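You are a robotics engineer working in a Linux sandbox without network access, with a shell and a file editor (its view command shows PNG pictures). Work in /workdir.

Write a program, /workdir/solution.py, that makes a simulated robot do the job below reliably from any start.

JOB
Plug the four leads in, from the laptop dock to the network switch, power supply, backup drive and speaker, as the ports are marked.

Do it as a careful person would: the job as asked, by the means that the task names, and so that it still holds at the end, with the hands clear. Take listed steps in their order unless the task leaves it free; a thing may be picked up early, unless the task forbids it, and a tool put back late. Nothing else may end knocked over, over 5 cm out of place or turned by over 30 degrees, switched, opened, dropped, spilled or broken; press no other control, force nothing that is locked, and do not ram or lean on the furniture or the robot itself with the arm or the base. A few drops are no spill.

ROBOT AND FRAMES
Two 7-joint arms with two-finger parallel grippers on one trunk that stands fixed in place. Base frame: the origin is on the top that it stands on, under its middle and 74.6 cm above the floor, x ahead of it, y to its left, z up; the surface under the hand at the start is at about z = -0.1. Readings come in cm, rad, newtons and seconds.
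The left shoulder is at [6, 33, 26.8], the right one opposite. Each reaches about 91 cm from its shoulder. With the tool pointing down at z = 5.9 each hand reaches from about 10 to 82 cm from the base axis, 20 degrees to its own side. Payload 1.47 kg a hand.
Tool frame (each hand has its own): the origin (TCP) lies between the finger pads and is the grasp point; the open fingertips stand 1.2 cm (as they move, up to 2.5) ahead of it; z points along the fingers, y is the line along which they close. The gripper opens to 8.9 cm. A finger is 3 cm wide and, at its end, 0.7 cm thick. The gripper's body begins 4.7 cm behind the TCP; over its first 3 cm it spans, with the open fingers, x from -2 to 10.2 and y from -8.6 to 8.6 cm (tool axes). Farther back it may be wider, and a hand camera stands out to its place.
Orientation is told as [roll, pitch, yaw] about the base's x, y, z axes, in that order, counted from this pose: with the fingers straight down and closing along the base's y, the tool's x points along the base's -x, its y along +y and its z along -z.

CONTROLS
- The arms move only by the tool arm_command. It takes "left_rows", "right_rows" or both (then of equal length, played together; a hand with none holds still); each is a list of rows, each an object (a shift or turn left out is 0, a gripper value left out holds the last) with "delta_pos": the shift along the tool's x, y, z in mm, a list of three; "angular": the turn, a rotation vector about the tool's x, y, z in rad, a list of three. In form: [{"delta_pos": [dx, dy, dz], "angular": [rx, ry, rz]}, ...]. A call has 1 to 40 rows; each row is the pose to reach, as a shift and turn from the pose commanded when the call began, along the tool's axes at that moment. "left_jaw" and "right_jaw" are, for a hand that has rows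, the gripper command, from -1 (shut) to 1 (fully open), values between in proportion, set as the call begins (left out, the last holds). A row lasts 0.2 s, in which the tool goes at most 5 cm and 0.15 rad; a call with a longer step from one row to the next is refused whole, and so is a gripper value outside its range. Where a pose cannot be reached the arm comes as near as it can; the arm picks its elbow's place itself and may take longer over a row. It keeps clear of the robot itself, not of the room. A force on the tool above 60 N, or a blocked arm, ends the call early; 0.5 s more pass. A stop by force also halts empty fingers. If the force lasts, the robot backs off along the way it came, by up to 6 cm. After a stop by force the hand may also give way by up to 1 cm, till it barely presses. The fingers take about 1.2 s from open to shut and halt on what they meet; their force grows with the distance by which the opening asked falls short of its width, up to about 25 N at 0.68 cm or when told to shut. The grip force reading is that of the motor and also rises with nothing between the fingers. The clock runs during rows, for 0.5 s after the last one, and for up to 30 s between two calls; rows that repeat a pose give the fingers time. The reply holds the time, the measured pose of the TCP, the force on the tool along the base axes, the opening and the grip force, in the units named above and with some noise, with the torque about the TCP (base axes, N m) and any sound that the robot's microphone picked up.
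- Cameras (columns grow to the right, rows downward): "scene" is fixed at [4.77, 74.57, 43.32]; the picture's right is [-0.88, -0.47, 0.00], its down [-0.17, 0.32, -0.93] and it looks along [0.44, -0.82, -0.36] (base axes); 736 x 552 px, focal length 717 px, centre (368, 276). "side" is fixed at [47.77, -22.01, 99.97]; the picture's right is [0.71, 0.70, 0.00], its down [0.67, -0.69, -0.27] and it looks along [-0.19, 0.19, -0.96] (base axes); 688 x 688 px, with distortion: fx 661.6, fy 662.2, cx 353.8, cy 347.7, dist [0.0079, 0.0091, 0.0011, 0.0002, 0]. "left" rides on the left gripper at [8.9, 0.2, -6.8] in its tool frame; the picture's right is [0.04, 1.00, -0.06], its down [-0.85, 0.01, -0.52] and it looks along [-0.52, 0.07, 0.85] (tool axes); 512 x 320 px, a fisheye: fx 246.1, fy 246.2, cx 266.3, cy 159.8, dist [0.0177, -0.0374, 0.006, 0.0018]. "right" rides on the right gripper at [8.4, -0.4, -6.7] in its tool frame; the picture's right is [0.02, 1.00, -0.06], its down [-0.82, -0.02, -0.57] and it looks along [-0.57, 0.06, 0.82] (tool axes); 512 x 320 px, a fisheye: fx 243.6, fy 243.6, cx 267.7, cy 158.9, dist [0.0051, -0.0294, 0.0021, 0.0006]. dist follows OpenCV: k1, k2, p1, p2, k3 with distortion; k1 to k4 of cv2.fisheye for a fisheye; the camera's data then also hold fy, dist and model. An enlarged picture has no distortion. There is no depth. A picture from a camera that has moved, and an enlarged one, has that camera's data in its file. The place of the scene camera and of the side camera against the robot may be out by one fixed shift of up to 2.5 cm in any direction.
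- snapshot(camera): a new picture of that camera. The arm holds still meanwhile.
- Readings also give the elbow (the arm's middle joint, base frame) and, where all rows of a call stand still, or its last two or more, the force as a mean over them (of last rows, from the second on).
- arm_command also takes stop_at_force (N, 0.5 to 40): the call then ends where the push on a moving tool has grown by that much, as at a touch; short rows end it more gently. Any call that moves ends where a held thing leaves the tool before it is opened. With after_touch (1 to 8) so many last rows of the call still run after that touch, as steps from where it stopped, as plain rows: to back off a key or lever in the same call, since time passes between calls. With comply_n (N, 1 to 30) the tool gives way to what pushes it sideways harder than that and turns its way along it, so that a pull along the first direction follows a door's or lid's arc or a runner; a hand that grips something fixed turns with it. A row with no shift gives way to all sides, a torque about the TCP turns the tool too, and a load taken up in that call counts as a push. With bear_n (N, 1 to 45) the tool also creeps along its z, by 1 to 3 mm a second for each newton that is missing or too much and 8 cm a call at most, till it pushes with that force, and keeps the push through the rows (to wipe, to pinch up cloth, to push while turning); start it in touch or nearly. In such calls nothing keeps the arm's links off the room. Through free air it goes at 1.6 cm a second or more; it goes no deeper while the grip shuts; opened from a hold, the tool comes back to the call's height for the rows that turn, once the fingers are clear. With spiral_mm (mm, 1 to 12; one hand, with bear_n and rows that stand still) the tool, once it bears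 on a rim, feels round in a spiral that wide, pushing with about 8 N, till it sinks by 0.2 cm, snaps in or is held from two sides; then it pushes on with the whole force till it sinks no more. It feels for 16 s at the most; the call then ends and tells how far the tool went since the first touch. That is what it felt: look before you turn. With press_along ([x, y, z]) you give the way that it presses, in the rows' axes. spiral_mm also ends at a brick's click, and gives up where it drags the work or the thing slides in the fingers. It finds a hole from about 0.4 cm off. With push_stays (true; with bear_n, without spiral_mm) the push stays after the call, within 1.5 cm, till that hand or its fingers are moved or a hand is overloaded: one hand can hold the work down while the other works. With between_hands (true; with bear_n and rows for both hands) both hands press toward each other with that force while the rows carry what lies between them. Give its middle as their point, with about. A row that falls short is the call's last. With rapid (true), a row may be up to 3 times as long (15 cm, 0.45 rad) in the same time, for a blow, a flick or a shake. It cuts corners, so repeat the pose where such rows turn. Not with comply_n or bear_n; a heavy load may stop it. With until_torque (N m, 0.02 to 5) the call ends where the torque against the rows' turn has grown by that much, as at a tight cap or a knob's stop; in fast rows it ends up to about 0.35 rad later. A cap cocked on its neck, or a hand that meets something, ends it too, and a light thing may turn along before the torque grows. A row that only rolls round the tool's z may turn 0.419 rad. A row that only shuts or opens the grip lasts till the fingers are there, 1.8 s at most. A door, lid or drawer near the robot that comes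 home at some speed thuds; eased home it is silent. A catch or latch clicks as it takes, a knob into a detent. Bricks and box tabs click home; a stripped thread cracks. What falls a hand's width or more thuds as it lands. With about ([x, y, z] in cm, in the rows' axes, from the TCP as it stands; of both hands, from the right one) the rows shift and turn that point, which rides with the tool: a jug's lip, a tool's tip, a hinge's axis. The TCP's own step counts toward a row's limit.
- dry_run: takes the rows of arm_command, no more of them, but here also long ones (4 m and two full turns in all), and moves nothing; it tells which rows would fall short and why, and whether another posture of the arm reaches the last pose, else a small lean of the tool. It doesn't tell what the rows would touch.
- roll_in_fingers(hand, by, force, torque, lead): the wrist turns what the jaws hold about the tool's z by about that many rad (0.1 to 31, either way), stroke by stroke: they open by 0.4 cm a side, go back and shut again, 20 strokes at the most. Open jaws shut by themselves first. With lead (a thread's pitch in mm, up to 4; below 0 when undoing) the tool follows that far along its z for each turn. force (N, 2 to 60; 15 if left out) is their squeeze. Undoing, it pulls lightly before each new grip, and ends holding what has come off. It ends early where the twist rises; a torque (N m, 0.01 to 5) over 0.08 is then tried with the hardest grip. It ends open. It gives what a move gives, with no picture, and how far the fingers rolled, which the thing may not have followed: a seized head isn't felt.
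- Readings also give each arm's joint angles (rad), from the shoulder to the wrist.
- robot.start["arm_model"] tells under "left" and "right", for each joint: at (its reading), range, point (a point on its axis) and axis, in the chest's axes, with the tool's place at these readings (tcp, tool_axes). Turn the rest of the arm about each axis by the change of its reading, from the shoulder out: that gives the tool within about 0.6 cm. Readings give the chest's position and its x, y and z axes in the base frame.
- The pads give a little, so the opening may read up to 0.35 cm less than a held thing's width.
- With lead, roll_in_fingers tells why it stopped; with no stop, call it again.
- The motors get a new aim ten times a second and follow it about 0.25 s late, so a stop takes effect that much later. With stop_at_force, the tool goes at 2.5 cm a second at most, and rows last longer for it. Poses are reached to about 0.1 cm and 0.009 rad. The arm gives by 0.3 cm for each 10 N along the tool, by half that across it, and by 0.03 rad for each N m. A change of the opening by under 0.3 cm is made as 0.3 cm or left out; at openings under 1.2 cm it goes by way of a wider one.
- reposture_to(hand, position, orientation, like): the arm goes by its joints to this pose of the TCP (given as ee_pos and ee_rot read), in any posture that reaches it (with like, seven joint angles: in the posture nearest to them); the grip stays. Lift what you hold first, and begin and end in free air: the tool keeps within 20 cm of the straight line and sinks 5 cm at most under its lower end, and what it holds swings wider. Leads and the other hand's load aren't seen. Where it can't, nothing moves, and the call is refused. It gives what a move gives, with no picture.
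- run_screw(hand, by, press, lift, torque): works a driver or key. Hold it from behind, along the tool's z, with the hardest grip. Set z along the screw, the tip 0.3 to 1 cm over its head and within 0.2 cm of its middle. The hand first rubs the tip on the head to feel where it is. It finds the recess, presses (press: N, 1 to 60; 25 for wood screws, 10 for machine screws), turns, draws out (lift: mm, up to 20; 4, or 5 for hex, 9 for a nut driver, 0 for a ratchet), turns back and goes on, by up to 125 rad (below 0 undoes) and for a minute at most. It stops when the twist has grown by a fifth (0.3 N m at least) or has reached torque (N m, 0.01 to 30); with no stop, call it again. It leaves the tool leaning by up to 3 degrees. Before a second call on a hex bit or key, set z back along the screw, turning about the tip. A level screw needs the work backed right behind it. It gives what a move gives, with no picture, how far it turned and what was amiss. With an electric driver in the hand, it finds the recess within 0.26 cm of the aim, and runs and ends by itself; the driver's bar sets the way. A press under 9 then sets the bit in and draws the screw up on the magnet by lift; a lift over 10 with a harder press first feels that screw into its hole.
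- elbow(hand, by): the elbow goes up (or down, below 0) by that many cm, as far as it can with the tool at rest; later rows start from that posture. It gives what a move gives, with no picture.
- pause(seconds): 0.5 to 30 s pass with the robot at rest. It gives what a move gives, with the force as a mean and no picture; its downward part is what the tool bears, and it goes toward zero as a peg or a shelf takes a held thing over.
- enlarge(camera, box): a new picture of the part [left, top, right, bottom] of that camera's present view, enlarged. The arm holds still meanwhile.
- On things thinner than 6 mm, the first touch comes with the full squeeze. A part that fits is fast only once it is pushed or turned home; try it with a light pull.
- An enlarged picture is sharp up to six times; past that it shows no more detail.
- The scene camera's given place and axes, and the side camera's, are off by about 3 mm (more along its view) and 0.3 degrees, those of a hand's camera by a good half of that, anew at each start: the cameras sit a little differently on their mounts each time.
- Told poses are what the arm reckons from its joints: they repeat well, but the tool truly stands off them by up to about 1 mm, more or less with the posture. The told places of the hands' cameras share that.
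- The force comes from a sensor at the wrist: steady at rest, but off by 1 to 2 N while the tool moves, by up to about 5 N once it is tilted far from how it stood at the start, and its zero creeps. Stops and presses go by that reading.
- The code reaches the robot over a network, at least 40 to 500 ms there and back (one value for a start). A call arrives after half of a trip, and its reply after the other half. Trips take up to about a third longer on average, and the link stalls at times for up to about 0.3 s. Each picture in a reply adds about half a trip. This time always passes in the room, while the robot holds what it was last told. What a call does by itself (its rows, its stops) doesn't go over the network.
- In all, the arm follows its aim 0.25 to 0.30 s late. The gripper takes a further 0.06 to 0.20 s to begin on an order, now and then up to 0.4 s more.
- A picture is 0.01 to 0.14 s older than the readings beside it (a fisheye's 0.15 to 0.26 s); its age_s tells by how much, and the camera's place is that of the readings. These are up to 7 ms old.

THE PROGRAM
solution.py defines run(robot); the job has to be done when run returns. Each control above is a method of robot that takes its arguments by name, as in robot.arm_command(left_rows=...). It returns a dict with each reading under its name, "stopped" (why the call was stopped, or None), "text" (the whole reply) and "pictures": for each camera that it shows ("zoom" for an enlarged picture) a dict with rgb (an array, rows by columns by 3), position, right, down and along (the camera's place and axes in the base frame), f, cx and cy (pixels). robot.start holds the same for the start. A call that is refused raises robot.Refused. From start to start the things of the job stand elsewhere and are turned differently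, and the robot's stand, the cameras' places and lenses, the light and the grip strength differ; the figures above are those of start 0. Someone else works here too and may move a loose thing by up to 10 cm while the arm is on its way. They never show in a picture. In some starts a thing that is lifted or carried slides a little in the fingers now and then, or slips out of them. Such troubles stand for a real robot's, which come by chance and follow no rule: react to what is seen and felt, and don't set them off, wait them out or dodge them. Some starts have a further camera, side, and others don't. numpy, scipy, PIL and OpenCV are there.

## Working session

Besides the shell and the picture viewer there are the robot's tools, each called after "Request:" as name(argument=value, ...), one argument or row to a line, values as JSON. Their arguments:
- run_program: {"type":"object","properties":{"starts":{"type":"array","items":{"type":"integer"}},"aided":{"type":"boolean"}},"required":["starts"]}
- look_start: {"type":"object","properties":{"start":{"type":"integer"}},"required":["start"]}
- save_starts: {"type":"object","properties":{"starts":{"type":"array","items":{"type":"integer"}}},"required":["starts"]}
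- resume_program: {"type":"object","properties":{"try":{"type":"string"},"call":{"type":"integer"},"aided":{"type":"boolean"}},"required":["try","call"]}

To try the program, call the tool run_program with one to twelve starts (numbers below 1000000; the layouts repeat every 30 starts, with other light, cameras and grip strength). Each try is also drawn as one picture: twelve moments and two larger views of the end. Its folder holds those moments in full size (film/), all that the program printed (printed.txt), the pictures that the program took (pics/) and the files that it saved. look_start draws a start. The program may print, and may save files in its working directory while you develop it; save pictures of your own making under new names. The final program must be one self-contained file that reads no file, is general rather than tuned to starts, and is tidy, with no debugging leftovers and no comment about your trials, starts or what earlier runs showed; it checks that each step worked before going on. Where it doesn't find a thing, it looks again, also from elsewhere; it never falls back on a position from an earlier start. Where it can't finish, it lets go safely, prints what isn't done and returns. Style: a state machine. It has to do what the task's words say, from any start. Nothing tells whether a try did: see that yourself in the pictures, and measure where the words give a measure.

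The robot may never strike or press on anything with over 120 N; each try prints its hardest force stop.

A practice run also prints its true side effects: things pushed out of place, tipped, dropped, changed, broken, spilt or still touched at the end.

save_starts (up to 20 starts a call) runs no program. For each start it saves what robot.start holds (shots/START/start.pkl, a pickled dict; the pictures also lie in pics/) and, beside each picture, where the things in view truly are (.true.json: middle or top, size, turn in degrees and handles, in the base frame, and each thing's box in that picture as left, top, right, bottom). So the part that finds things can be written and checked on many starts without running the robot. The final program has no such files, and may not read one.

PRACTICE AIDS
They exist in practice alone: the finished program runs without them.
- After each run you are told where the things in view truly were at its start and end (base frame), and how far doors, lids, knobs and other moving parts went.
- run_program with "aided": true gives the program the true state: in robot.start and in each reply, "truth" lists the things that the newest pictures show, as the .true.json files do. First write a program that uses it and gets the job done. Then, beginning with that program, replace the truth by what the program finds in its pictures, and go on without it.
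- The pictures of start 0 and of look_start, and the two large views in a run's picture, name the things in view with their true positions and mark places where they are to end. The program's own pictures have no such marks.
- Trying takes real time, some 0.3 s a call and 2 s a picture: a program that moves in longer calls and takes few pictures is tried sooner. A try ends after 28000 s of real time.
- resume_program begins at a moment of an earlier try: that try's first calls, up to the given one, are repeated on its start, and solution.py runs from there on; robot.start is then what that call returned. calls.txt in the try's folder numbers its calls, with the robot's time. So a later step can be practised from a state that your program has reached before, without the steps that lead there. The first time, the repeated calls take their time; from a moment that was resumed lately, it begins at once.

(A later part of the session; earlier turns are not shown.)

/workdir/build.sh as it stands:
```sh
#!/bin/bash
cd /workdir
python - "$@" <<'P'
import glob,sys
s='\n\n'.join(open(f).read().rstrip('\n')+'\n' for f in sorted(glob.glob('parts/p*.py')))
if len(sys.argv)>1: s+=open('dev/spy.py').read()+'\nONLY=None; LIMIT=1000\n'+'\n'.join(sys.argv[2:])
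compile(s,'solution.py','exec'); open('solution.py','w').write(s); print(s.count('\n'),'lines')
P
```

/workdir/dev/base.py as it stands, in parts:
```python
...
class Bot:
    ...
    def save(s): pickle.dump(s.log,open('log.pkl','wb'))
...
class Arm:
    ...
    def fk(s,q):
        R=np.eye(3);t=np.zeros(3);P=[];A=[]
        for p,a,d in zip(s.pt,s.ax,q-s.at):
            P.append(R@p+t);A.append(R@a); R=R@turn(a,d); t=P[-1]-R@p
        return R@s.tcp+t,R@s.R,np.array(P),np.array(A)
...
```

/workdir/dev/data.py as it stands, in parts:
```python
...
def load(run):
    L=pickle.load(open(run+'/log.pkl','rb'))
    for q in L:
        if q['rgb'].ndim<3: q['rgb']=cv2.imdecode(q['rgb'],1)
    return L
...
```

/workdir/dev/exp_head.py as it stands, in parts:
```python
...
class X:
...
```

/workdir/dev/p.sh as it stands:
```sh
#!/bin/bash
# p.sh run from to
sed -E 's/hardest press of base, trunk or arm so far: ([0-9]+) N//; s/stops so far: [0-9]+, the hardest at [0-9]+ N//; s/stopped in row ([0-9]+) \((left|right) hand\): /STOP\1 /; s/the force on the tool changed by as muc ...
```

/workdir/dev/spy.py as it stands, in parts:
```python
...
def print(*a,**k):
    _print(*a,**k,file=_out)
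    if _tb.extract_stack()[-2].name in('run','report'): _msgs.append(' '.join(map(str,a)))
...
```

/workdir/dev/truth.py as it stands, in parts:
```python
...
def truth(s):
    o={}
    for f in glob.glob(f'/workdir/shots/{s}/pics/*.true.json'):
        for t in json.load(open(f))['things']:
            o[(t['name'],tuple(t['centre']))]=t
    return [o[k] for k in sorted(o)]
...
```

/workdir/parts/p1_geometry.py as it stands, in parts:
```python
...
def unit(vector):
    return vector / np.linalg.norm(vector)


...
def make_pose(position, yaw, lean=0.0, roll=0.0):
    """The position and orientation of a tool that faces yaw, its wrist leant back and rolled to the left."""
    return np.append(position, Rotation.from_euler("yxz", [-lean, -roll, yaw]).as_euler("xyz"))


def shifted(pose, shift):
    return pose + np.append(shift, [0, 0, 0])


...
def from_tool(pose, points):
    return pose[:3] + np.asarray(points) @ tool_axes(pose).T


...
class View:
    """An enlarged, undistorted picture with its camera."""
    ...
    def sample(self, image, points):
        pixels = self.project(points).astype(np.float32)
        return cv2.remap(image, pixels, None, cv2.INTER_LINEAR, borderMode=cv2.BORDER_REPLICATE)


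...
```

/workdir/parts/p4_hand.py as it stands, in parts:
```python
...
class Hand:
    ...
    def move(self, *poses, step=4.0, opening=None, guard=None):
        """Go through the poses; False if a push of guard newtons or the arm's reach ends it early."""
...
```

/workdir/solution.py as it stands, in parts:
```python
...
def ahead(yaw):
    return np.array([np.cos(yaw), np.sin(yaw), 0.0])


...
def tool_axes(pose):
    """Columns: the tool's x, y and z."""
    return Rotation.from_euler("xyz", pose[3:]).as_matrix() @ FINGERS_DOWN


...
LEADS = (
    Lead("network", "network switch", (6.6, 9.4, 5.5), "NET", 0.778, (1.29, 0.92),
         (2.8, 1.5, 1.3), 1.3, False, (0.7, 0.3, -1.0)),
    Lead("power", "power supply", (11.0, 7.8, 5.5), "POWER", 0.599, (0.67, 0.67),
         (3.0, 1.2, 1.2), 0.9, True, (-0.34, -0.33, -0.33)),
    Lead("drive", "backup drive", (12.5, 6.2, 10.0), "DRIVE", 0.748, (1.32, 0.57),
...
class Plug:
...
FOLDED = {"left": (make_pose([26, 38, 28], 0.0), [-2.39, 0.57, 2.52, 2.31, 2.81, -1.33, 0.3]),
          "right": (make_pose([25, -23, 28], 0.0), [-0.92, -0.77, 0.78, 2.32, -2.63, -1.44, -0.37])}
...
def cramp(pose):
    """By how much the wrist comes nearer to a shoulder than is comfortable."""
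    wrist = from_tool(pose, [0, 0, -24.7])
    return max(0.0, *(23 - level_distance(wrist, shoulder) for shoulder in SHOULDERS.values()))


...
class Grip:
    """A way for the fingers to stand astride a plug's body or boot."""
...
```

```bash
cd /workdir && for s in 77 62 88 72 89 67; do echo "#### $s"; dev/p.sh 021_$s | grep -n -B7 -A2 "passed its limit" | cut -c1-230; done
```

```text
#### 77
433-== carry call 358 t 640 pic 83 sound speaker
434- 359 r [-2.27 0.04 0.08] [ 0. -0.1 -0.08] [-0.38 -0.33 0.8 ] 0.68 g8 E-18 J2.7,-0.9
435- 360 r [-2.15 0.02 0.02] [ 0. -0.1 -0.08] [-0.2 -0.02 0.9 ] 0.68 E-19 J2.7,-0.9
436-== push_home call 360 t 647 pic 83 sound speaker
437- 361 r [-1.07 -0.01 -0.02] [ 0. -0.1 -0.08] [-0.5 -0.04 0.8 ] 0.68 g3.5 E-19 J2.7,-0.9 STOP14 touch
438- 362 r [-0.47 -0.05 -0.06] [ 0. -0.09 -0.08] [-5.59 0.86 0.7 ] 0.68 b10.0 E-19 J2.6,-0.9
439- 363 r [-0.24 -0.04 -0.13] [ 0. -0.08 -0.08] [-18.56 0.04 3.3 ] 0.68 b18.0 E-19 J2.6,-0.9
440: 364 r [ 0.22 -0.09 -0.12] [ 0. -0.09 -0.08] [-1.34 0.4 3. ] 0.68 b26.0 E-19 J2.6,-0.9 heard: snap STOP7 the force on the tool passed its limit at 70 N (the readings are from after the stop)
441- 365 r [ 0.22 -0.09 -0.11] [ 0. -0.09 -0.08] [-0.59 -0.15 0.8 ] 0.68 g3.5 E-19 J2.6,-0.9 STOP5 touch
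442- 366 r [ 0.22 -0.09 -0.11] [ 0. -0.09 -0.08] [-0.41 0.07 0.8 ] 1.87 E-19 J2.6,-0.9
#### 62
280-== push_home call 222 t 403 pic 63 sound speaker
281- 223 r [-1.29 0. -0.05] [ 0. -0.1 -0.02] [-0.3 0.19 -0.2 ] 0.58 g3.5 E-24 J2.3,-0.7 STOP12 touch
282- 224 r [-1.25 0.02 -0.18] [ 0. -0.08 -0.02] [-11.1 -0.04 -0.5 ] 0.58 b10.0 E-24 J2.3,-0.7
283- 225 r [-0.79 -0.25 -0.17] [ 0. -0.1 -0.02] [ 0.2 0.1 -0.1] 0.0 b10.0 g4 E-24 J2.3,-0.7 went: [0.44, -0.26, 0.02] STOP7 the held thing left the tool
284- 226 r [ 0.73 -0.18 -0.37] [ 0. -0.14 -0.02] [-15.41 0.07 0.4 ] 0.0 b18.0 E-24 J2.3,-0.7
285- 227 r [ 1.46 -0.18 -0.7 ] [ 0. -0.22 -0.02] [-19.48 -1.12 -8.3 ] 0.0 b26.0 E-26 J2.4,-0.6
286- 228 r [ 2.71 -0.29 -0.36] [ 0. -0.36 -0.03] [-23.12 -3.8 -9.1 ] 0.0 b34.0 E-31 J2.5,-0.3
287: 229 r [ 2.7 -0.59 -0.07] [ 0.02 -0.36 -0.04] [ 0.49 0.41 -0.4 ] 0.0 b42.0 E-31 J2.5,-0.4 STOP3 the force on the tool passed its limit at 76 N (the readings are from after the stop)
288- 230 r [ 2.73 -0.67 -0.14] [ 0.02 -0.36 -0.04] [-0.51 0.29 0.7 ] 0.0 g3.5 E-31 J2.5,-0.4 STOP4 touch
289- 231 r [ 2.7 -0.68 -0.15] [ 0.02 -0.36 -0.04] [-1.29 -0.33 0.2 ] 1.15 E-31 J2.5,-0.4
--
378- 300 r [-2.18 0.07 -0.08] [ 0. -0.1 -0.02] [ 0.09 0.3 -0.2 ] 0.64 g8 E-24 J2.4,-0.7
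379- 301 r [-2.19 -0.03 0.02] [ 0. -0.1 -0.02] [-0.11 0.3 -0.3 ] 0.64 E-24 J2.4,-0.7
380-== push_home call 301 t 552 pic 77 sound speaker
381- 302 r [-1.23 -0. -0.03] [ 0. -0.1 -0.02] [-1.1 0.08 -0.2 ] 0.64 g3.5 E-24 J2.3,-0.7 STOP13 touch
382- 303 r [-1.2 -0.03 -0.01] [ 0. -0.08 -0.02] [-10.5 -0.22 0.9 ] 0.64 b10.0 E-24 J2.3,-0.7
383- 304 r [-0.55 -0.16 0.18] [ 0. -0.11 -0.03] [-1.31 0.57 0.1 ] 0.64 b10.0 g4 E-24 J2.3,-0.7 went: [0.65, -0.15, 0.18] STOP7 it sank and bears again, or is held from two sides
384- 305 r [-0.26 -0.11 0.05] [ 0. -0.09 -0.03] [-17.62 0.52 1.3 ] 0.64 b18.0 E-23 J2.3,-0.7
385: 306 r [ 0.32 -0.05 0.32] [ 0.01 -0.11 -0.02] [ 1.51 -0.57 -0.6 ] 0.0 b26.0 E-24 J2.3,-0.7 heard: snap STOP7 the force on the tool passed its limit at 75 N (the readings are from after the stop)
386- 307 r [ 0.28 -0.25 0.26] [ 0.01 -0.1 -0.03] [-1.59 -0.33 2.9 ] 0.0 g3.5 E-23 J2.3,-0.7 STOP1 touch
387- 308 r [ 0.29 -0.22 0.17] [ 0.01 -0.09 -0.02] [-2.58 -0.76 3. ] 1.25 E-23 J2.3,-0.8
#### 88
492- 395 r [-2.18 -0.1 0.05] [ 0. -0.1 -0.16] [ 0.02 -0.1 0. ] 0.65 E-19 J2.6,-0.7
493-== push_home call 395 t 794 pic 77 sound speaker
494- 396 r [-0.97 0.01 -0.02] [ 0. -0.1 -0.16] [ 0.05 0.31 -0.4 ] 0.65 g3.5 E-19 J2.6,-0.7 STOP15 touch
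495- 397 r [-0.49 0.06 -0.01] [ 0. -0.09 -0.16] [-9.69 -0.81 1.1 ] 0.65 b10.0 E-19 J2.6,-0.8
496- 398 r [-0.36 0.04 -0.1 ] [ 0. -0.08 -0.16] [-17.26 0.33 3. ] 0.65 b18.0 E-19 J2.5,-0.8
497- 399 r [-0.3 0.07 -0.1 ] [ 0. -0.07 -0.16] [-26.86 -1.69 4.3 ] 0.65 b26.0 E-19 J2.5,-0.8
498- 400 r [-0.22 0.05 -0.11] [ 0.01 -0.05 -0.16] [-35.6 -0.83 7.1 ] 0.65 b34.0 E-19 J2.5,-0.8
499: 401 r [0.13 0.03 0.18] [ 0.02 -0.11 -0.15] [-7.67 -0.8 -4.8 ] 0.36 b42.0 E-20 J2.6,-0.8 heard: snap STOP7 the force on the tool passed its limit at 112 N (the readings are from after the stop)
500- 402 r [ 0.37 -0.14 0.38] [ 0.01 -0.11 -0.16] [-0.57 0.42 1.1 ] 0.0 g3.5 E-19 J2.5,-0.8 STOP1 touch
501- 403 r [ 0.36 -0.14 0.36] [ 0.01 -0.11 -0.17] [-0.1 -0.02 -0.4 ] 1.2 E-19 J2.5,-0.8
#### 72
416- 337 r [-2.21 -0.05 -0.08] [-0.01 -0.1 0.13] [-0.81 -0. 0.1 ] 0.65 g8 E-13 J2.1,-0.9
417- 338 r [-2.27 0.04 0.03] [ 0.01 -0.1 0.12] [-0.68 0.18 0.1 ] 0.65 E-13 J2.1,-0.9
418-== push_home call 338 t 652 pic 90 sound speaker
419- 339 r [-1.24 -0. 0.02] [ 0. -0.1 0.12] [-1.3 0.06 0.3 ] 0.65 g3.5 E-12 J2.0,-0.9 STOP13 touch
420- 340 r [-0.45 -0.02 -0.04] [ 0. -0.09 0.12] [-8.13 0.28 1.1 ] 0.59 b10.0 E-12 J2.0,-0.9
421- 341 r [-0.32 0.02 -0.08] [ 0.01 -0.08 0.12] [-18.27 -0.29 3.9 ] 0.59 b18.0 E-12 J2.0,-0.9
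422- 342 r [-0.27 0.03 -0.11] [ 0. -0.06 0.12] [-25.81 -0.99 4.7 ] 0.59 b26.0 E-12 J1.9,-1.0
423: 343 r [0.44 0.1 0.46] [-0. -0.11 0.12] [-0.73 -0.21 0.1 ] 0.0 b34.0 E-12 J1.9,-0.9 heard: snap STOP7 the force on the tool passed its limit at 84 N (the readings are from after the stop)
424- 344 r [0.41 0.14 0.48] [ 0. -0.1 0.12] [-1.07 0.33 0.3 ] 0.0 g3.5 E-12 J1.9,-0.9 STOP3 touch
425- 345 r [0.41 0.14 0.47] [ 0. -0.1 0.12] [-1.08 0.23 0.1 ] 1.19 E-12 J1.9,-0.9
#### 89
358- 291 r [-2.13 -0.01 0.02] [-0.1 -0.1 -0.23] [-0.1 -0.02 0.2 ] 0.6 E-19 J2.7,-0.6
359-== push_home call 291 t 542 pic 76 sound speaker
360- 292 r [-1.03 -0.01 -0.09] [-0.1 -0.1 -0.23] [-1.02 0.37 -0.3 ] 0.6 g3.5 E-19 J2.6,-0.6 STOP15 touch
361- 293 r [-0.54 -0.03 -0.09] [-0.1 -0.09 -0.23] [-8.2 0.27 0.3 ] 0.6 b10.0 E-18 J2.6,-0.6
362- 294 r [-0.42 -0.05 -0.12] [-0.1 -0.07 -0.23] [-16.78 0.85 2.4 ] 0.6 b18.0 E-18 J2.6,-0.6
363- 295 r [-0.38 -0.06 -0.18] [-0.1 -0.06 -0.23] [-25.46 1. 2.3 ] 0.6 b26.0 E-18 J2.6,-0.6
364- 296 r [0.11 0.04 0.24] [-0.1 -0.08 -0.23] [-27.1 -1.15 7.5 ] 0.0 b34.0 E-18 J2.6,-0.6
365: 297 r [0.14 0.04 0.41] [-0.09 -0.07 -0.23] [-0.56 -1.06 2.8 ] 0.0 b42.0 E-18 J2.6,-0.6 STOP2 the force on the tool passed its limit at 91 N (the readings are from after the stop)
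366- 298 r [0.13 0.08 0.38] [-0.1 -0.07 -0.23] [-3.63 1.38 4.3 ] 0.0 g3.5 E-18 J2.6,-0.6 STOP3 touch
367- 299 r [0.13 0.09 0.39] [-0.1 -0.07 -0.23] [ 0.02 -0.1 -0.1 ] 1.2 E-18 J2.6,-0.6
--
376- 307 r [ 30.75 -30.18 4.01] [-0.1 -0.13 -0.22] [ 0.2 -0.3 0.2] 0.6 E-20 J2.7,-0.5
377-== push_home call 307 t 572 pic 77 sound speaker
378- 308 r [-0.61 -0.01 -0. ] [-0.1 -0.13 -0.22] [-0.15 -0.24 0.6 ] 0.6 g3.5 E-20 J2.7,-0.5 STOP3 touch
379- 309 r [-0.58 -0.01 0.02] [-0.1 -0.12 -0.22] [-10.63 -0.32 1. ] 0.6 b10.0 E-19 J2.6,-0.5
380- 310 r [-0.57 -0. 0.02] [-0.1 -0.11 -0.22] [-16.83 1.05 2.9 ] 0.6 b18.0 E-19 J2.6,-0.6
381- 311 r [-0.53 -0.01 -0.02] [-0.1 -0.1 -0.22] [-26.02 0.76 6.1 ] 0.6 b26.0 E-19 J2.6,-0.6
382- 312 r [-0.07 -0.04 -0.1 ] [-0.1 -0.09 -0.22] [-31.38 0.38 4.2 ] 0.72 b34.0 E-19 J2.6,-0.6
383: 313 r [ 0.28 0.04 -0.05] [-0.1 -0.11 -0.22] [-3.32 0.53 2.9 ] 0.72 b42.0 E-19 J2.6,-0.6 heard: snap STOP3 the force on the tool passed its limit at 80 N (the readings are from after the stop)
384- 314 r [ 0.25 0.02 -0.04] [-0.1 -0.11 -0.22] [-1.96 0.04 1.2 ] 0.72 g3.5 E-19 J2.6,-0.6 STOP1 touch
385- 315 r [ 0.26 0.03 -0.04] [-0.1 -0.11 -0.22] [-0.32 0.03 0.5 ] 1.88 E-19 J2.6,-0.6
#### 67
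362- 287 r [-2.18 -0.04 -0.01] [ 0. -0.1 0.12] [-0.22 0.73 -0.3 ] 0.69 E-18 J2.1,-0.8
363-== push_home call 287 t 558 pic 70 sound speaker
364- 288 r [-0.81 -0.02 -0.04] [ 0. -0.1 0.12] [-0.82 0.7 -0.4 ] 0.69 g3.5 E-17 J2.1,-0.8 STOP16 touch
365- 289 r [-0.38 0.01 -0.05] [-0. -0.09 0.12] [-9.44 1.1 1.2 ] 0.69 b10.0 E-17 J2.1,-0.9
366- 290 r [-0.3 0.02 -0.09] [-0. -0.08 0.12] [-17.38 1.23 3.1 ] 0.69 b18.0 E-17 J2.0,-0.9
367- 291 r [-0.25 0.02 -0.13] [-0. -0.07 0.12] [-26.14 1.14 4.7 ] 0.69 b26.0 E-17 J2.0,-0.9
368- 292 r [-0.26 0.01 -0.11] [ 0. -0.06 0.12] [-32.8 1.02 6.6 ] 0.69 b34.0 E-17 J2.0,-0.9
369: 293 r [ 0.34 -0.07 0.38] [ 0.01 -0.11 0.11] [-1.72 0.8 3.2 ] 0.0 b42.0 E-17 J2.0,-0.9 heard: snap STOP7 the force on the tool passed its limit at 109 N (the readings are from after the stop)
370- 294 r [ 0.31 -0.1 0.37] [ 0.01 -0.11 0.11] [-1.58 1.09 1.6 ] 0.0 g3.5 E-17 J2.0,-0.9 STOP2 touch
371- 295 r [ 0.29 -0.1 0.13] [ 0. -0.1 0.11] [-1.92 1.63 -0.7 ] 1.2 E-17 J2.0,-0.9
```

```bash
cd /workdir && cat dev/base.py | head -70; cat dev/exp.sh; cat dev/truth.py; ls shots | tr '\n' ' '; ls shots/0 shots/0/pics 2>/dev/null
```

```text
import numpy as np, cv2, pickle, time, os
from scipy.spatial.transform import Rotation as Rot
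R0=np.diag([-1.,1.,-1.])
def tool_R(yaw=0,pitch=0,roll=0): return Rot.from_euler('xyz',[roll,pitch,yaw]).as_matrix()@R0
class Bot:
    def __init__(s,robot):
        s.r=robot; s.last=robot.start; s.n=0; s.log=[]
    def pose(s,h):
        r=s.last[h+'_ee_rot']
        return np.array(s.last[h+'_ee_pos'],float),tool_R(r[2],r[1],r[0])
    def call(s,name,**k):
        t=time.time()
        o=getattr(s.r,name)(**k)
        if 'left_ee_pos' in o: s.last=o
        s.dt=time.time()-t
        return o
    def move(s,h,p,R=None,jaw=None,step=3.0,hold=1,**k):
        p0,Ra=s.pose(h)
        if R is None: R=Ra
        d=Ra.T@(np.array(p,float)-p0); w=Rot.from_matrix(Ra.T@R).as_rotvec()
        n=int(max(1,np.ceil(np.linalg.norm(d)/step),np.ceil(np.linalg.norm(w)/0.12)))
        rows=[{'delta_pos':(d*10*min(i,n)/n).tolist(),'angular':(w*min(i,n)/n).tolist()} for i in range(1,n+1+hold)]
        a={h+'_rows':rows}
        if jaw is not None: a[h+'_jaw']=jaw
        return s.call('arm_command',**a,**k)
    def snap(s,c,tag=''):
        o=s.call('snapshot',camera=c); p=o['pictures'][c]; s.keep(p,c,tag); return p
    def zoom(s,c,box,tag=''):
        o=s.call('enlarge',camera=c,box=box); p=o['pictures']['zoom']; s.keep(p,c,tag); return p
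    def keep(s,p,c,tag):
        q=dict(p); q['cam']=c; q['tag']=tag
        if c in('left','right'): q['tool']=s.pose(c)
        s.log.append(q)
    def save(s): pickle.dump(s.log,open('log.pkl','wb'))
def cam_R(p): return np.array([p['right'],p['down'],p['along']],float)
def project(p,X):
    c=(np.asarray(X,float)-p['position'])@cam_R(p).T
    u=c[...,:2]/c[...,2:]
    if p.get('model')=='fisheye':
        r=np.linalg.norm(c[...,:2],axis=-1,keepdims=True)+1e-12; t=np.arctan2(r,c[...,2:]); k=p['dist']
        u=c[...,:2]/r*t*(1+k[0]*t**2+k[1]*t**4+k[2]*t**6+k[3]*t**8)
    return u*p['f']+[p['cx'],p['cy']]
def ray(p,uv):
    uv=np.asarray(uv,float)
    d=np.concatenate([(uv-[p['cx'],p['cy']])/p['f'],np.ones(uv.shape[:-1]+(1,))],-1)@cam_R(p)
    return d/np.linalg.norm(d,axis=-1,keepdims=True)
def onz(p,uv,z):
    d=ray(p,uv); return p['position']+d*((z-p['position'][2])/d[...,2:])
def live_cam(b,h):
    st=b.r.start; p=st['pictures'][h]; r=st[h+'_ee_rot']; Ra=tool_R(r[2],r[1],r[0]); p1,R=b.pose(h)
    q={k:v for k,v in p.items() if k!='rgb'}; D=R@Ra.T
    q['position']=p1+D@(p['position']-np.array(st[h+'_ee_pos']))
    for k in('right','down','along'): q[k]=D@p[k]
    return q
def look(b,h,X,half,tag=''):
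    u=project(live_cam(b,h),X); u=np.clip(u,half,[512-half,320-half])
    return b.zoom(h,[int(u[0]-half),int(u[1]-half),int(u[0]+half),int(u[1]+half)],tag)
from scipy.optimize import least_squares
def turn(axis,a): return cv2.Rodrigues(np.asarray(axis,float)*a)[0]
class Arm:
    def __init__(s,start,h):
        m=start['arm_model'][h]; s.h=h
        s.at=np.array(m['at']); s.lim=np.array(m['range']); c=np.array(start['chest position'])
        s.pt=np.array(m['point'])+c; s.ax=np.array(m['axis']); s.tcp=np.array(m['tcp'])+c; s.R=np.array(m['tool_axes']).T
    def fk(s,q):
        R=np.eye(3);t=np.zeros(3);P=[];A=[]
        for p,a,d in zip(s.pt,s.ax,q-s.at):
            P.append(R@p+t);A.append(R@a); R=R@turn(a,d); t=P[-1]-R@p
        return R@s.tcp+t,R@s.R,np.array(P),np.array(A)
    def ik(s,p,R,side,m7=.3):
#!/bin/bash
cd /workdir; cat parts/p1_geometry.py parts/p4_hand.py dev/exp_head.py - > solution.py
import json,glob
def truth(s):
    o={}
    for f in glob.glob(f'/workdir/shots/{s}/pics/*.true.json'):
        for t in json.load(open(f))['things']:
            o[(t['name'],tuple(t['centre']))]=t
    return [o[k] for k in sorted(o)]
if __name__=='__main__':
    for s in range(30):
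        T=truth(s)
        print(s,' | '.join(f"{t['name'][:1]} {t['centre'][0]:.0f},{t['centre'][1]:.0f},{t['centre'][2]} y{t.get('yaw'):.0f}"+(f" t{t.get('tilt')}" if t.get('tilt')!=90 else '') for t in T if 'plug' in t['name']))
    print({(t['name'],tuple(t.get('size',()))) for s in range(30) for t in truth(s)})
0 1 10 11 12 13 14 15 16 17 18 19 2 20 21 22 23 24 25 26 27 28 29 3 4 5 6 7 8 9 shots/0:
pics
start.pkl

shots/0/pics:
000_left.json
000_left.png
000_left.true.json
000_right.json
000_right.png
000_right.true.json
000_scene.json
000_scene.png
000_scene.true.json
000_side.json
000_side.png
000_side.true.json
```

```bash
cd /workdir && sed -n 70,120p dev/base.py; cat dev/exp_head.py; for d in runs/0{19,20,21}_start*; do echo $d $(grep WANT $d/trace.txt) $(grep -m1 '^  desk' $d/trace.txt | awk '{print $3}' | cut -c1-6); done; python -c "
import sys; sys.path.insert(0,'dev')
from truth import *
for s in range(30): print(s,[(t['centre'][:2],round(t['yaw'])) for t in truth(s) if 'speaker' in t['name'] and 'plug' not in t['name']],end='; ')
import pickle
print(pickle.load(open('shots/0/start.pkl','rb'))['arm_model']['right']['range'])"
```

```text
    def ik(s,p,R,side,m7=.3):
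        lo,hi=(s.lim+[.12,-.12]).T
        lo[6],hi[6]=(-.6,s.lim[6,1]-m7) if side>0 else (s.lim[6,0]+m7,.6)
        az=np.arctan2(p[1]-s.pt[0,1],p[0]-s.pt[0,0]); lat=np.array([-np.sin(az),np.cos(az),0])
        def f(q):
            t,Q,P,A=s.fk(q); return np.r_[(t-p)*20,cv2.Rodrigues(Q@R.T)[0].ravel()*400,(P[3]-P[0])@lat*.1,q[2]*.3]
        def J(q):
            t,Q,P,A=s.fk(q); e=np.cross(A,P[3]-P)@lat*.1; e[3:]=0
            return np.vstack([np.cross(A,t-P).T*20,A.T*400,e,np.eye(7)[2]*.3])
        r=least_squares(f,[az*s.ax[0,2],.1,0,2.2,0,.8,2.4*side],J,bounds=(lo,hi),max_nfev=60)
        return r.x,np.linalg.norm(r.fun[:6])/20,s.fk(r.x)[2][3]
def brief(o,h,tag=''):
    ex=[l for l in o['text'].split('\n') if not l.startswith(('left','right','chest','clock'))]
    print(tag,*[o[h+'_'+k] for k in ('ee_pos','ee_rot','wrist_force','opening','elbow')],o[h+'_joint angles'][6],o['clock'],[e[:60] for e in ex])
def rpy(R): return Rot.from_matrix(R@R0).as_euler('xyz').tolist()
def repost(b,h,p,R,side):
    q,e,el=Arm(b.model,h).ik(np.array(p,float),R,side)
    return b.call('reposture_to',hand=h,position=[float(v) for v in p],orientation=rpy(R),like=q.tolist())

np.set_printoptions(precision=2,suppress=True,linewidth=200)
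class X:
    def __init__(s,robot,name,yaw=None):
        s.h=Hand.__new__(Hand); h=s.h; h.robot=robot; h.name=name; h.heard=''; h.note(robot.start); s.n=name
        s.p0=h.pose.copy(); s.yaw=h.pose[5] if yaw is None else yaw; s.A=level_axes(s.yaw); s.t0=robot.start['clock']
    def show(s,tag,o):
        ex=[l[:110] for l in o['text'].split('\n') if not l.startswith(('left','right','chest','clock','truth','hardest','stops so'))]
        print(tag,'t%.1f'%(o['clock']-s.t0),s.A@(s.h.pose-s.p0)[:3],np.round((s.h.pose-s.p0)[3:],3).tolist(),'F',s.A@o[s.n+'_wrist_force'],'T',s.A@o[s.n+'_wrist_torque'],s.h.opening,*ex)
    def bear(s,f,rows=5,**k):
        h=s.h; s.show('bear%g'%f,h.command([h.pose]*rows,bear_n=f,press_along=(s.A[0]@tool_axes(h.pose)).tolist(),**k))
runs/019_start60 WANT 46.8,3.2 39.7,33.7 45.5,7.4 42.7,19.5 48.5,-5.5 51.2,-17.6 47.8,-1.2 54.9,-31.6 z3.0 0.2283
runs/019_start62 WANT 46.2,-0.2 47.0,31.1 46.1,4.3 46.4,16.6 45.7,-9.0 45.5,-21.3 46.2,-4.6 45.4,-35.9 z2.8 -0.022
runs/019_start70 WANT 42.3,0.4 50.4,30.7 43.3,4.7 46.4,16.7 39.8,-8.0 36.7,-20.0 41.3,-3.9 33.3,-34.1 z2.2 -0.257
runs/019_start77 WANT 39.4,-5.5 41.8,25.7 39.4,-0.9 40.5,11.3 38.3,-14.4 37.5,-26.6 39.0,-10.1 36.7,-41.0 z3.0 -0.081
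runs/019_start82 WANT 47.7,1.9 47.4,32.8 47.5,5.8 47.3,18.3 47.6,-7.2 47.8,-19.6 47.9,-2.8 48.3,-34.1 z2.9 0.0127
runs/019_start88 WANT 44.8,-0.5 49.8,30.4 45.3,3.9 47.2,16.1 43.1,-9.1 41.2,-21.3 44.2,-4.8 39.2,-35.7 z3.0 -0.157
runs/020_start62
runs/021_start60 WANT 46.8,3.2 39.7,33.7 45.5,7.5 42.7,19.5 48.5,-5.5 51.3,-17.6 47.8,-1.2 54.9,-31.6 z2.9 0.2284
runs/021_start62 WANT 46.2,-0.1 47.0,31.1 46.1,4.2 46.4,16.6 45.7,-8.9 45.5,-21.3 46.2,-4.5 45.4,-35.8 z2.8 -0.021
runs/021_start67 WANT 46.2,10.8 42.6,42.0 45.4,15.2 44.1,27.5 47.0,2.2 48.4,-10.1 46.8,6.5 50.5,-24.5 z2.3 0.1163
runs/021_start72 WANT 43.9,22.0 40.2,53.1 43.1,26.4 41.7,38.7 44.6,13.3 46.1,0.9 44.5,17.7 48.3,-13.4 z2.9 0.1212
runs/021_start77 WANT 39.4,-5.4 41.8,25.7 39.5,-1.0 40.4,11.3 38.5,-14.2 37.6,-26.5 39.2,-9.9 36.8,-41.1 z3.0 -0.078
runs/021_start82 WANT 47.6,1.8 47.4,32.9 47.5,6.0 47.3,18.3 47.6,-7.3 47.8,-19.7 47.9,-2.8 48.3,-34.2 z2.9 0.0142
runs/021_start88 WANT 44.8,-0.5 49.8,30.4 45.3,3.9 47.2,16.1 43.2,-9.1 41.3,-21.3 44.2,-4.8 39.3,-35.7 z3.0 -0.155
runs/021_start89 WANT 43.2,3.5 50.6,33.9 44.0,7.8 46.9,19.8 40.6,-5.0 37.8,-17.1 42.1,-0.8 34.7,-31.3 z2.6 -0.238
0 []; 1 []; 2 []; 3 []; 4 []; 5 []; 6 []; 7 []; 8 []; 9 []; 10 []; 11 []; 12 []; 13 []; 14 []; 15 []; 16 []; 17 []; 18 []; 19 []; 20 []; 21 []; 22 []; 23 []; 24 []; 25 []; 26 []; 27 []; 28 []; 29 []; [[-3.05433, 3.05433], [-2.02458, 2.05949], [-3.05433, 3.05433], [-0.05236, 3.15905], [-3.05433, 3.05433], [-1.65806, 3.10669], [-3.05433, 3.05433]]grep: runs/020_start62/trace.txt: No such file or directory
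grep: runs/020_start62/trace.txt: No such file or directory
```

```bash
cd /workdir && ./build.sh >/dev/null && cat > dev/sw.py <<'E'
import sys; sys.path[:0]=['/workdir','/workdir/dev']
import pickle, numpy as np, cv2
from base import Arm
from solution import *
np.set_printoptions(precision=2,suppress=True,linewidth=200)
st=pickle.load(open('/workdir/shots/0/start.pkl','rb')); A=Arm(st,'right')
def ik(pose,ey,q0):
    p,R=pose[:3],tool_axes(pose)
    def f(q):
        t,Q,P,_=A.fk(q); return np.r_[(t-p)*20,cv2.Rodrigues(Q@R.T)[0].ravel()*400,(P[3][1]-ey)]
    r=least_squares(f,q0); return r.x,A.fk(r.x)[2]
if __name__=='__main__':
  for name,x,y,yaw in [(70,33.3,-34.1,-.257),(77,36.8,-41.1,-.08),(88,39.3,-35.7,-.155),(62,45.4,-35.8,-.02),(60,54.9,-31.6,.228)]:
    pl=Plug(LEADS[3],np.array([x,y,2.9])-.25*ahead(yaw),yaw,1)
    for lean in (.13,.25):
      g=Grip(2.8,lean,.6)
      roll=min(np.linspace(0,.7,8),key=lambda r:cramp(g.pose(pl,r)))
      for r in sorted({roll,0,-.3}):
        pose=g.pose(pl,r); out=[]
        for ey in (-22,-15,-8):
            q,P=ik(pose,ey,FOLDED['right'][1]); out.append(f'{q[1]:.1f} {q[3]:.2f} {q[4]:.1f} {q[5]:.2f} {q[6]:.1f}')
        print(name,lean,'roll %.1f cramp %.1f'%(r,cramp(pose)),*out,sep=' | ')
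E
python dev/sw.py
```

```text
70 | 0.13 | roll -0.3 cramp 2.9 | -0.6 2.88 -1.7 -0.99 -1.6 | 1.1 2.89 -1.6 -1.40 -1.7 | -1.6 2.88 -1.4 -1.89 -1.6
70 | 0.13 | roll 0.0 cramp 2.2 | -0.4 2.76 -2.2 -0.54 -0.8 | -0.7 2.82 -1.9 -0.78 -1.1 | -1.2 2.86 -1.7 -1.18 -1.3
70 | 0.13 | roll 0.3 cramp 0.0 | -0.3 2.53 -3.2 -0.50 0.6 | -0.6 2.58 -2.5 -0.57 -0.2 | -1.0 2.67 -2.1 -0.83 -0.6
70 | 0.25 | roll -0.3 cramp 6.1 | -0.6 3.03 -1.6 -0.97 -1.8 | -1.0 3.02 -1.4 -1.39 -1.8 | -1.6 2.98 -1.2 -1.92 -1.7
70 | 0.25 | roll 0.0 cramp 5.2 | -0.4 2.92 -2.0 -0.43 -1.1 | -0.7 2.97 -1.8 -0.69 -1.3 | -1.1 2.98 -1.6 -1.06 -1.3
70 | 0.25 | roll 0.4 cramp 0.0 | -0.3 2.61 -3.7 -0.52 1.4 | -0.6 2.58 -2.9 -0.48 0.4 | -1.0 2.69 -2.2 -0.68 -0.4
77 | 0.13 | roll -0.3 cramp 0.0 | 1.2 2.59 -1.6 -1.54 -1.9 | 1.6 2.59 -1.5 -1.91 -1.9 | -1.6 2.59 -1.5 -1.91 -1.9
77 | 0.13 | roll 0.0 cramp 0.0 | -0.6 2.65 -1.9 -0.76 -1.5 | -1.1 2.69 -1.7 -1.18 -1.7 | -1.5 2.69 -1.5 -1.57 -1.7
77 | 0.25 | roll -0.3 cramp 0.0 | 1.2 2.70 -1.5 -1.61 -2.0 | 1.6 2.68 -1.3 -1.97 -1.9 | 1.6 2.68 -1.3 -1.97 -1.9
77 | 0.25 | roll 0.0 cramp 0.8 | -0.6 2.81 -1.7 -0.73 -1.8 | -1.1 2.82 -1.5 -1.17 -1.8 | -1.5 2.81 -1.4 -1.59 -1.8
77 | 0.25 | roll 0.6 cramp 0.0 | -0.4 2.71 -4.3 -0.54 1.7 | -0.6 2.59 -3.6 -0.35 0.9 | -1.0 2.68 -2.2 -0.46 -0.7
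88 | 0.13 | roll -0.3 cramp 0.0 | 0.8 2.61 -1.7 -1.12 -1.6 | 1.4 2.62 -1.5 -1.66 -1.6 | -1.6 2.61 -1.4 -1.87 -1.6
88 | 0.13 | roll 0.0 cramp 0.0 | -0.5 2.56 -2.1 -0.63 -1.0 | -0.8 2.61 -1.8 -0.91 -1.3 | -1.5 2.64 -1.5 -1.55 -1.3
88 | 0.25 | roll -0.3 cramp 0.0 | 0.7 2.76 -1.6 -1.10 -1.7 | 1.3 2.74 -1.4 -1.59 -1.7 | -1.6 2.72 -1.3 -1.89 -1.6
88 | 0.25 | roll 0.0 cramp 0.0 | -0.5 2.74 -1.9 -0.54 -1.3 | -0.8 2.77 -1.7 -0.83 -1.4 | -1.4 2.77 -1.5 -1.37 -1.4
62 | 0.13 | roll -0.3 cramp 0.0 | 0.9 2.32 -1.7 -1.25 -1.5 | -1.6 2.32 -1.4 -1.85 -1.5 | -1.6 2.32 -1.4 -1.85 -1.5
62 | 0.13 | roll 0.0 cramp 0.0 | -0.6 2.33 -2.1 -0.74 -1.1 | -1.0 2.38 -1.8 -1.06 -1.3 | -1.5 2.39 -1.5 -1.55 -1.4
62 | 0.25 | roll -0.3 cramp 0.0 | 0.9 2.47 -1.6 -1.21 -1.7 | 1.6 2.44 -1.3 -1.86 -1.6 | -1.6 2.44 -1.3 -1.86 -1.6
62 | 0.25 | roll 0.0 cramp 0.0 | 0.6 2.51 -1.9 -0.65 -1.4 | -0.9 2.53 -1.6 -0.98 -1.5 | -1.5 2.52 -1.4 -1.54 -1.4
60 | 0.13 | roll -0.3 cramp 0.0 | 1.2 1.82 -1.7 -1.41 -1.3 | -1.6 1.81 -1.4 -1.82 -1.3 | -1.6 1.81 -1.4 -1.81 -1.3
60 | 0.13 | roll 0.0 cramp 0.0 | -0.8 1.89 -2.1 -0.89 -1.1 | -1.2 1.94 -1.7 -1.28 -1.3 | -1.5 1.95 -1.5 -1.55 -1.3
60 | 0.25 | roll -0.3 cramp 0.0 | 1.1 1.98 -1.6 -1.33 -1.5 | -1.6 1.96 -1.3 -1.81 -1.4 | -1.6 1.96 -1.3 -1.81 -1.4
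60 | 0.25 | roll 0.0 cramp 0.0 | -0.7 2.08 -2.0 -0.79 -1.3 | -1.1 2.11 -1.6 -1.16 -1.4 | -1.5 2.10 -1.4 -1.54 -1.4
```

```bash
cd /workdir && sed -n '355,362p' runs/021_start77/calls.txt | cut -c1-150; dev/p.sh 021_77 420 433 | cut -c1-200; dev/exp.sh <<'E'
def run(robot):
    x=X(robot,'right'); h=x.h
    from PIL import Image
    L=X(robot,'left').h
    h.move(shifted(h.pose,[-3,0,12]),make_pose([38,-5,25],0.0))
    L.move(make_pose([38,14,36],-1.57,0.6))
    o=robot.snapshot(camera='left'); v=View(o['pictures']['left'])
    loc=v.axes@(from_tool(h.pose,[-1,0,2])-v.eye); m=v.centre+v.focal*np.arccos(unit(loc)[2])*unit(loc[:2]); c,r=m.astype(int).tolist(); print(c,r)
    o=robot.enlarge(camera='left',box=[c-45,r-40,c+45,r+40]); p=o['pictures']['zoom']; v=View(p)
    g=np.stack(np.meshgrid(np.arange(-7,3,.0125),[0.6],np.arange(-1.5,3.5,.0125),indexing='ij'),-1)[:,0].transpose(1,0,2)
    im=v.sample(v.rgb,from_tool(h.pose,g)); im=255*(im/255)**.6; im[::80,::4]=255; im[::4,::80]=255
    Image.fromarray(im.astype(np.uint8)).save('side.png')
E
```

```text
355 635.9 s arm_command
356 636.9 s arm_command
357 638.0 s elbow
358 639.8 s arm_command
359 646.0 s arm_command
360 647.0 s arm_command
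361 650.3 s arm_command
362 652.2 s arm_command
== sight_plug call 349 t 623 pic 82 sound speaker
 350 r [ 34.46 -43.51 11.95] [0. 0. 0.3] [-0.2 0. 0.9] 8.89 E-29 J2.3,-0.8
 pic | 82 | s [ 30.69 -44.48] 0.30 m0.84
 clutter 0.04
== pick call 351 t 625 pic 83 sound speaker
 352 r [ 27.35 -45.56 6.37] [ 0. -0.1 0.3] [-0.2 -0.1 0.8] 1.95 E-32 J2.6,-0.6
 353 r [ 27.37 -45.55 6.38] [ 0. -0.1 0.3] [-0.3 0. 0.9] 1.95 E-32 J2.6,-0.6
 354 r [ 27.37 -45.54 3.35] [ 0. -0.1 0.3] [0. 0. 0.8] 1.95 g7.0 E-34 J2.6,-0.5
 355 r [ 27.39 -45.47 2.59] [ 0. -0.1 0.3] [-0.1 0.4 1.6] 1.95 g3.5 E-34 J2.7,-0.5 STOP10 touch
 356 r [ 27.38 -45.47 2.6 ] [ 0. -0.1 0.3] [-0.5 0.1 1.3] 1.95 E-34 J2.7,-0.5
 357 r [ 27.37 -45.5 2.62] [-0. -0.1 0.3] [-0.4 0. 0.8] 1.95 b-3 E-28 J2.7,-0.7
 358 r [ 27.37 -45.49 2.61] [-0. -0.1 0.3] [-0.4 -0.2 0.8] 0.68 E-29 J2.7,-0.7
 touch [0.02 0.03 0.03 0.07 0.06 0.04 0.06 0. 0.04 0.04 0.03]
== carry call 358 t 640 pic 83 sound speaker
```

Request:
resume_program(
  try="021_start77",
  call=360,
)

```text
start 77: the program ran to its end; ended at 654 s after 4 calls; force stops 0; side effects: dock sound lead b is still touched; picture: runs/022_start77/film.png
truly, at the start (base frame, cm): network lead middle [19.2, 14.3, 0.2]; network plug middle [29.9, -1.4, 0.6], turned -115.0 degrees; network plug middle [34.9, 27.1, 0.6], turned -95.0 degrees; power lead middle [31.0, 17.4, 0.2]; power plug middle [28.8, 7.4, 0.5], turned -159.0 degrees; power plug middle [39.1, 14.4, 0.5], turned -129.0 degrees; drive lead middle [27.4, -15.3, 0.2]; drive plug middle [37.6, -8.4, 0.4], turned -72.0 degrees; drive plug middle [30.9, -21.9, 0.4], turned -99.0 degrees; sound lead middle [18.8, -30.4, 0.2]; sound plug middle [17.4, -7.6, 0.5], turned -16.0 degrees; sound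 plug middle [33.4, -40.1, 0.5], turned -65.0 degrees
truly, at the end (base frame, cm): network lead middle [28.3, 10.6, 0.9]; network plug middle [39.6, -5.5, 2.9], turned -95.0 degrees; network plug middle [42.0, 25.7, 2.9], turned -95.0 degrees; power lead middle [33.3, 6.4, 1.4]; power plug middle [39.7, -1.1, 2.9], turned -95.0 degrees; power plug middle [40.6, 11.2, 2.9], turned -94.0 degrees; drive lead middle [31.0, -20.4, 2.1]; drive plug middle [38.6, -14.3, 2.9], turned -94.0 degrees; drive plug middle [37.7, -26.6, 3.0], turned -94.0 degrees; sound lead middle [18.4, -29.0, 4.3]; sound plug middle [17.4, -7.5, 0.5], turned -17.0 degrees; sound plug middle [33.1, -35.6, 16.1], turned -95.0 degrees
226 177
```

View /workdir/runs/022_start77/side.png

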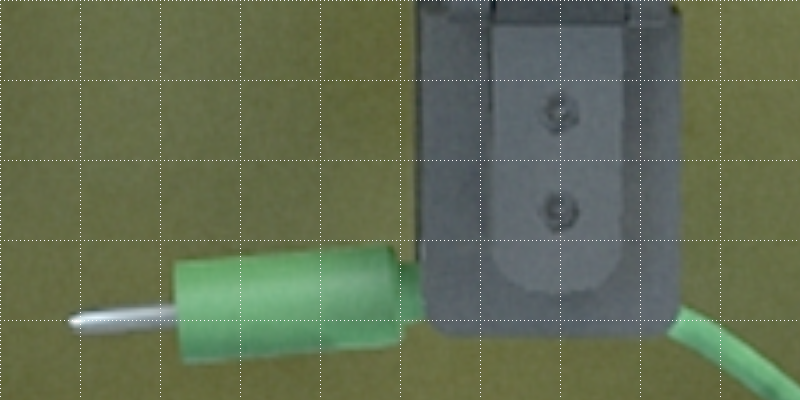

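```bash
cd /workdir && for s in 77 88 67; do echo "#### $s"; dev/p.sh 021_$s | grep -A32 "passed its limit" | tail -29 | grep -v -E " 8.89| 8.9 " | sed -E 's/ E-[0-9]+ J[-0-9.,]+//' | cut -c1-130; done; for s in 60 77 62 88 72 89 67 82; do echo $s $(dev/p.sh 021_$s | grep -E "^ seat|snap|== regrip" | sed -E 's/.* b([0-9]+).0.*snap.*/S\1/; s/.*snap.*/Sg/; s/== regrip.*/R/; s/ seat (.)[a-z]+ /\1/'); done
```

```text
#### 77
== check_seat call 367 t 661 pic 83 sound speaker
 seat sound -0.04
== take_stock call 369 t 664 pic 84 sound speaker
== find_plug call 369 t 664 pic 84
 pic | 84 | s [17.29 -7.74] 1.27 m0.89
 pic | 85
 pic | 86
 pic | 87
 pic | 88
 pic | 89 | s [17.25 -7.77] 1.26 m0.86
 pic | 90 | s [17.25 -7.74] 1.27 m0.86
== gauge_port call 381 t 679 pic 91 sound laptop dock
 gauge ('sound', array([ 0.15, -2.08, 3.01]), 0.95)
== sight_plug call 384 t 682 pic 92 sound laptop dock
 pic | 92 | s [17.3 -7.76] 1.27 m0.84
 clutter 0.07
== pick call 386 t 686 pic 93 sound laptop dock
 387 r [17.12 -8.39 6.25] [-0. 0. 1.27] [-0.7 0.2 0.6] 2.16
 388 r [17.1 -8.38 6.25] [-0. 0. 1.27] [-0.5 0.2 0.6] 2.16
 389 r [17.14 -8.35 3.17] [-0. 0. 1.27] [-0.3 0.1 0.8] 2.16 g7.0
 390 r [17.09 -8.38 2.47] [-0. 0. 1.27] [-0.3 0. 1.3] 2.16 g3.5 STOP10 touch
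#### 88
== check_seat call 404 t 813 pic 77 sound speaker
 405 r [ 42.35 -35.98 18.27] [ 0. 0. -0.15] [-0.2 0.1 -0.2] 8.87
 seat sound -0.08
== take_stock call 406 t 815 pic 78 sound speaker
== take_stock call 406 t 815 pic 78 sound speaker
== check_seat call 406 t 815 pic 78 sound speaker
 407 r [ 42.34 -35.98 18.28] [ 0. 0. -0.15] [-0.3 -0.2 -0.1] 8.87
 seat sound -0.08
== take_stock call 408 t 817 pic 79 sound speaker
== check_seat call 408 t 817 pic 79 drive backup drive
 409 r [ 45.83 -21.86 13.36] [-0. -0. -0.16] [-0.2 0. 0.1] 8.87
 seat drive -0.04
== take_stock call 410 t 820 pic 80 drive backup drive
== check_seat call 410 t 820 pic 80 drive laptop dock
 411 r [47.77 -9.53 13.47] [ 0. 0. -0.16] [-0.4 0. 0.1] 8.87
 seat drive -0.08
== take_stock call 412 t 822 pic 81 drive laptop dock
== check_seat call 412 t 822 pic 81 sound laptop dock
 413 r [48.52 -5.29 13.43] [-0. 0. -0.16] [-0.3 0. 0.1] 8.87
 seat sound -0.08
== take_stock call 414 t 824 pic 82 sound laptop dock
== check_seat call 414 t 824 pic 82 network laptop dock
 415 r [49.14 -0.85 13.38] [-0. 0. -0.15] [-0.1 0. 0. ] 8.87
 seat network -0.08
== take_stock call 416 t 826 pic 83 network laptop dock
== check_seat call 416 t 826 pic 83 power laptop dock
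 417 r [49.71 2.79 13.53] [ 0. 0. -0.16] [-0.5 -0.2 0.2] 8.87
 seat power -0.12
== take_stock call 418 t 828 pic 84 power laptop dock
#### 67
== check_seat call 296 t 577 pic 70 sound speaker
 297 r [ 53.25 -24.47 17.08] [-0. 0. 0.12] [-0.2 0.5 -0.3] 8.88
 seat sound 0.0
== take_stock call 298 t 579 pic 71 sound speaker
== take_stock call 298 t 579 pic 71 sound speaker
== check_seat call 298 t 579 pic 71 sound speaker
 299 r [ 53.14 -24.53 17.05] [ 0. -0.01 0.11] [-0.5 0.7 0.1] 8.88
 seat sound -0.04
== take_stock call 300 t 581 pic 72 sound speaker
== check_seat call 300 t 581 pic 72 drive backup drive
 301 r [ 52.36 -10.02 13.23] [0. 0. 0.12] [-0.1 0.6 -0.2] 8.88
 seat drive -0.08
== take_stock call 302 t 585 pic 73 drive backup drive
== check_seat call 302 t 585 pic 73 drive laptop dock
 303 r [ 24.95 -22.79 28. ] [-0. 0. 0.] [-0.1 0.5 0.2] 8.88
 304 l [51.05 2.81 12.91] [0. 0. 0.11] [0.2 0.4 0.1] 8.88 
 seat drive -0.08
== take_stock call 305 t 592 pic 74 drive laptop dock
== check_seat call 305 t 592 pic 74 sound laptop dock
 306 l [50.59 7.14 12.87] [ 0. -0. 0.12] [0.4 0.4 0.3] 8.88 
 seat sound -0.08
== take_stock call 307 t 594 pic 75 sound laptop dock
== check_seat call 307 t 594 pic 75 network laptop dock
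 308 l [50.17 11.5 12.9 ] [-0. 0. 0.12] [0. 0.2 0.1] 8.88 
 seat network -0.08
== take_stock call 309 t 596 pic 76 network laptop dock
== check_seat call 309 t 596 pic 76 power laptop dock
 310 l [49.59 15.88 12.93] [-0. -0. 0.11] [0.2 0.3 0. ] 8.88 
 seat power -0.08
60 S10 n-0.04 S10 n-0.04 S10 p-0.04 S10 p-0.04 S18 d-0.12 S10 d-0.04 S18 s-0.08 S10 s-0.04 s-0.04 d-0.08 d-0.12 s-0.08 n0.04 p0.0 p-0.08 n-0.04
77 S26 n-0.08 S26 n0.4 R S26 pNone R S18 p-0.08 S18 d-0.08 S26 d-0.04 s0.36 R S26 s-0.04 S18 s-0.08 s-0.04 d-0.04 d-0.08 s-0.04 n-0.12 p-0.12 pNone R n0.16
62 S18 n-0.12 S18 n-0.04 S18 p-0.04 S18 p-0.04 S18 d-0.08 S18 d-0.08 sNone s0.56 R S26 s-0.04 s0.0 d-0.08 d-0.08 sNone n-0.12 p0.0 p-0.08 n-0.04
88 n0.6 R S26 S26 n0.04 S26 p-0.08 p0.28 R S26 S18 d-0.08 S18 d-0.04 s0.72 R s0.8 R s0.72 R S34 S42 s-0.08 s-0.08 d-0.04 d-0.08 s-0.08 n-0.08 p-0.12 p-0.08 n0.0
72 S26 n-0.12 S18 n0.28 R S18 p0.24 R S26 pNone R S18 d-0.16 S18 d-0.04 S34 s-0.04 S18 s-0.08 s-0.04 d-0.04 d-0.08 s-0.08 n-0.12 p-0.04 pNone R n0.04
89 S26 n-0.08 S18 n-0.04 S26 p-0.08 S26 p-0.04 S18 d-0.12 S18 d-0.04 s0.4 R S42 S26 s-0.12 s-0.04 d-0.04 d-0.12 s-0.08 n0.08 p0.0 p-0.08 n-0.04
67 S18 n-0.08 S18 n-0.04 S26 p-0.04 S26 p0.0 S18 d-0.04 S18 d-0.04 S26 s-0.08 s0.44 R S42 s0.0 s-0.04 d-0.08 d-0.08 s-0.08 n-0.08 p-0.08 p0.0 n-0.04
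82 S26 n-0.08 S26 p0.0 S26 p0.0 S18 d-0.08 S18 d-0.08 S26 s-0.08
```

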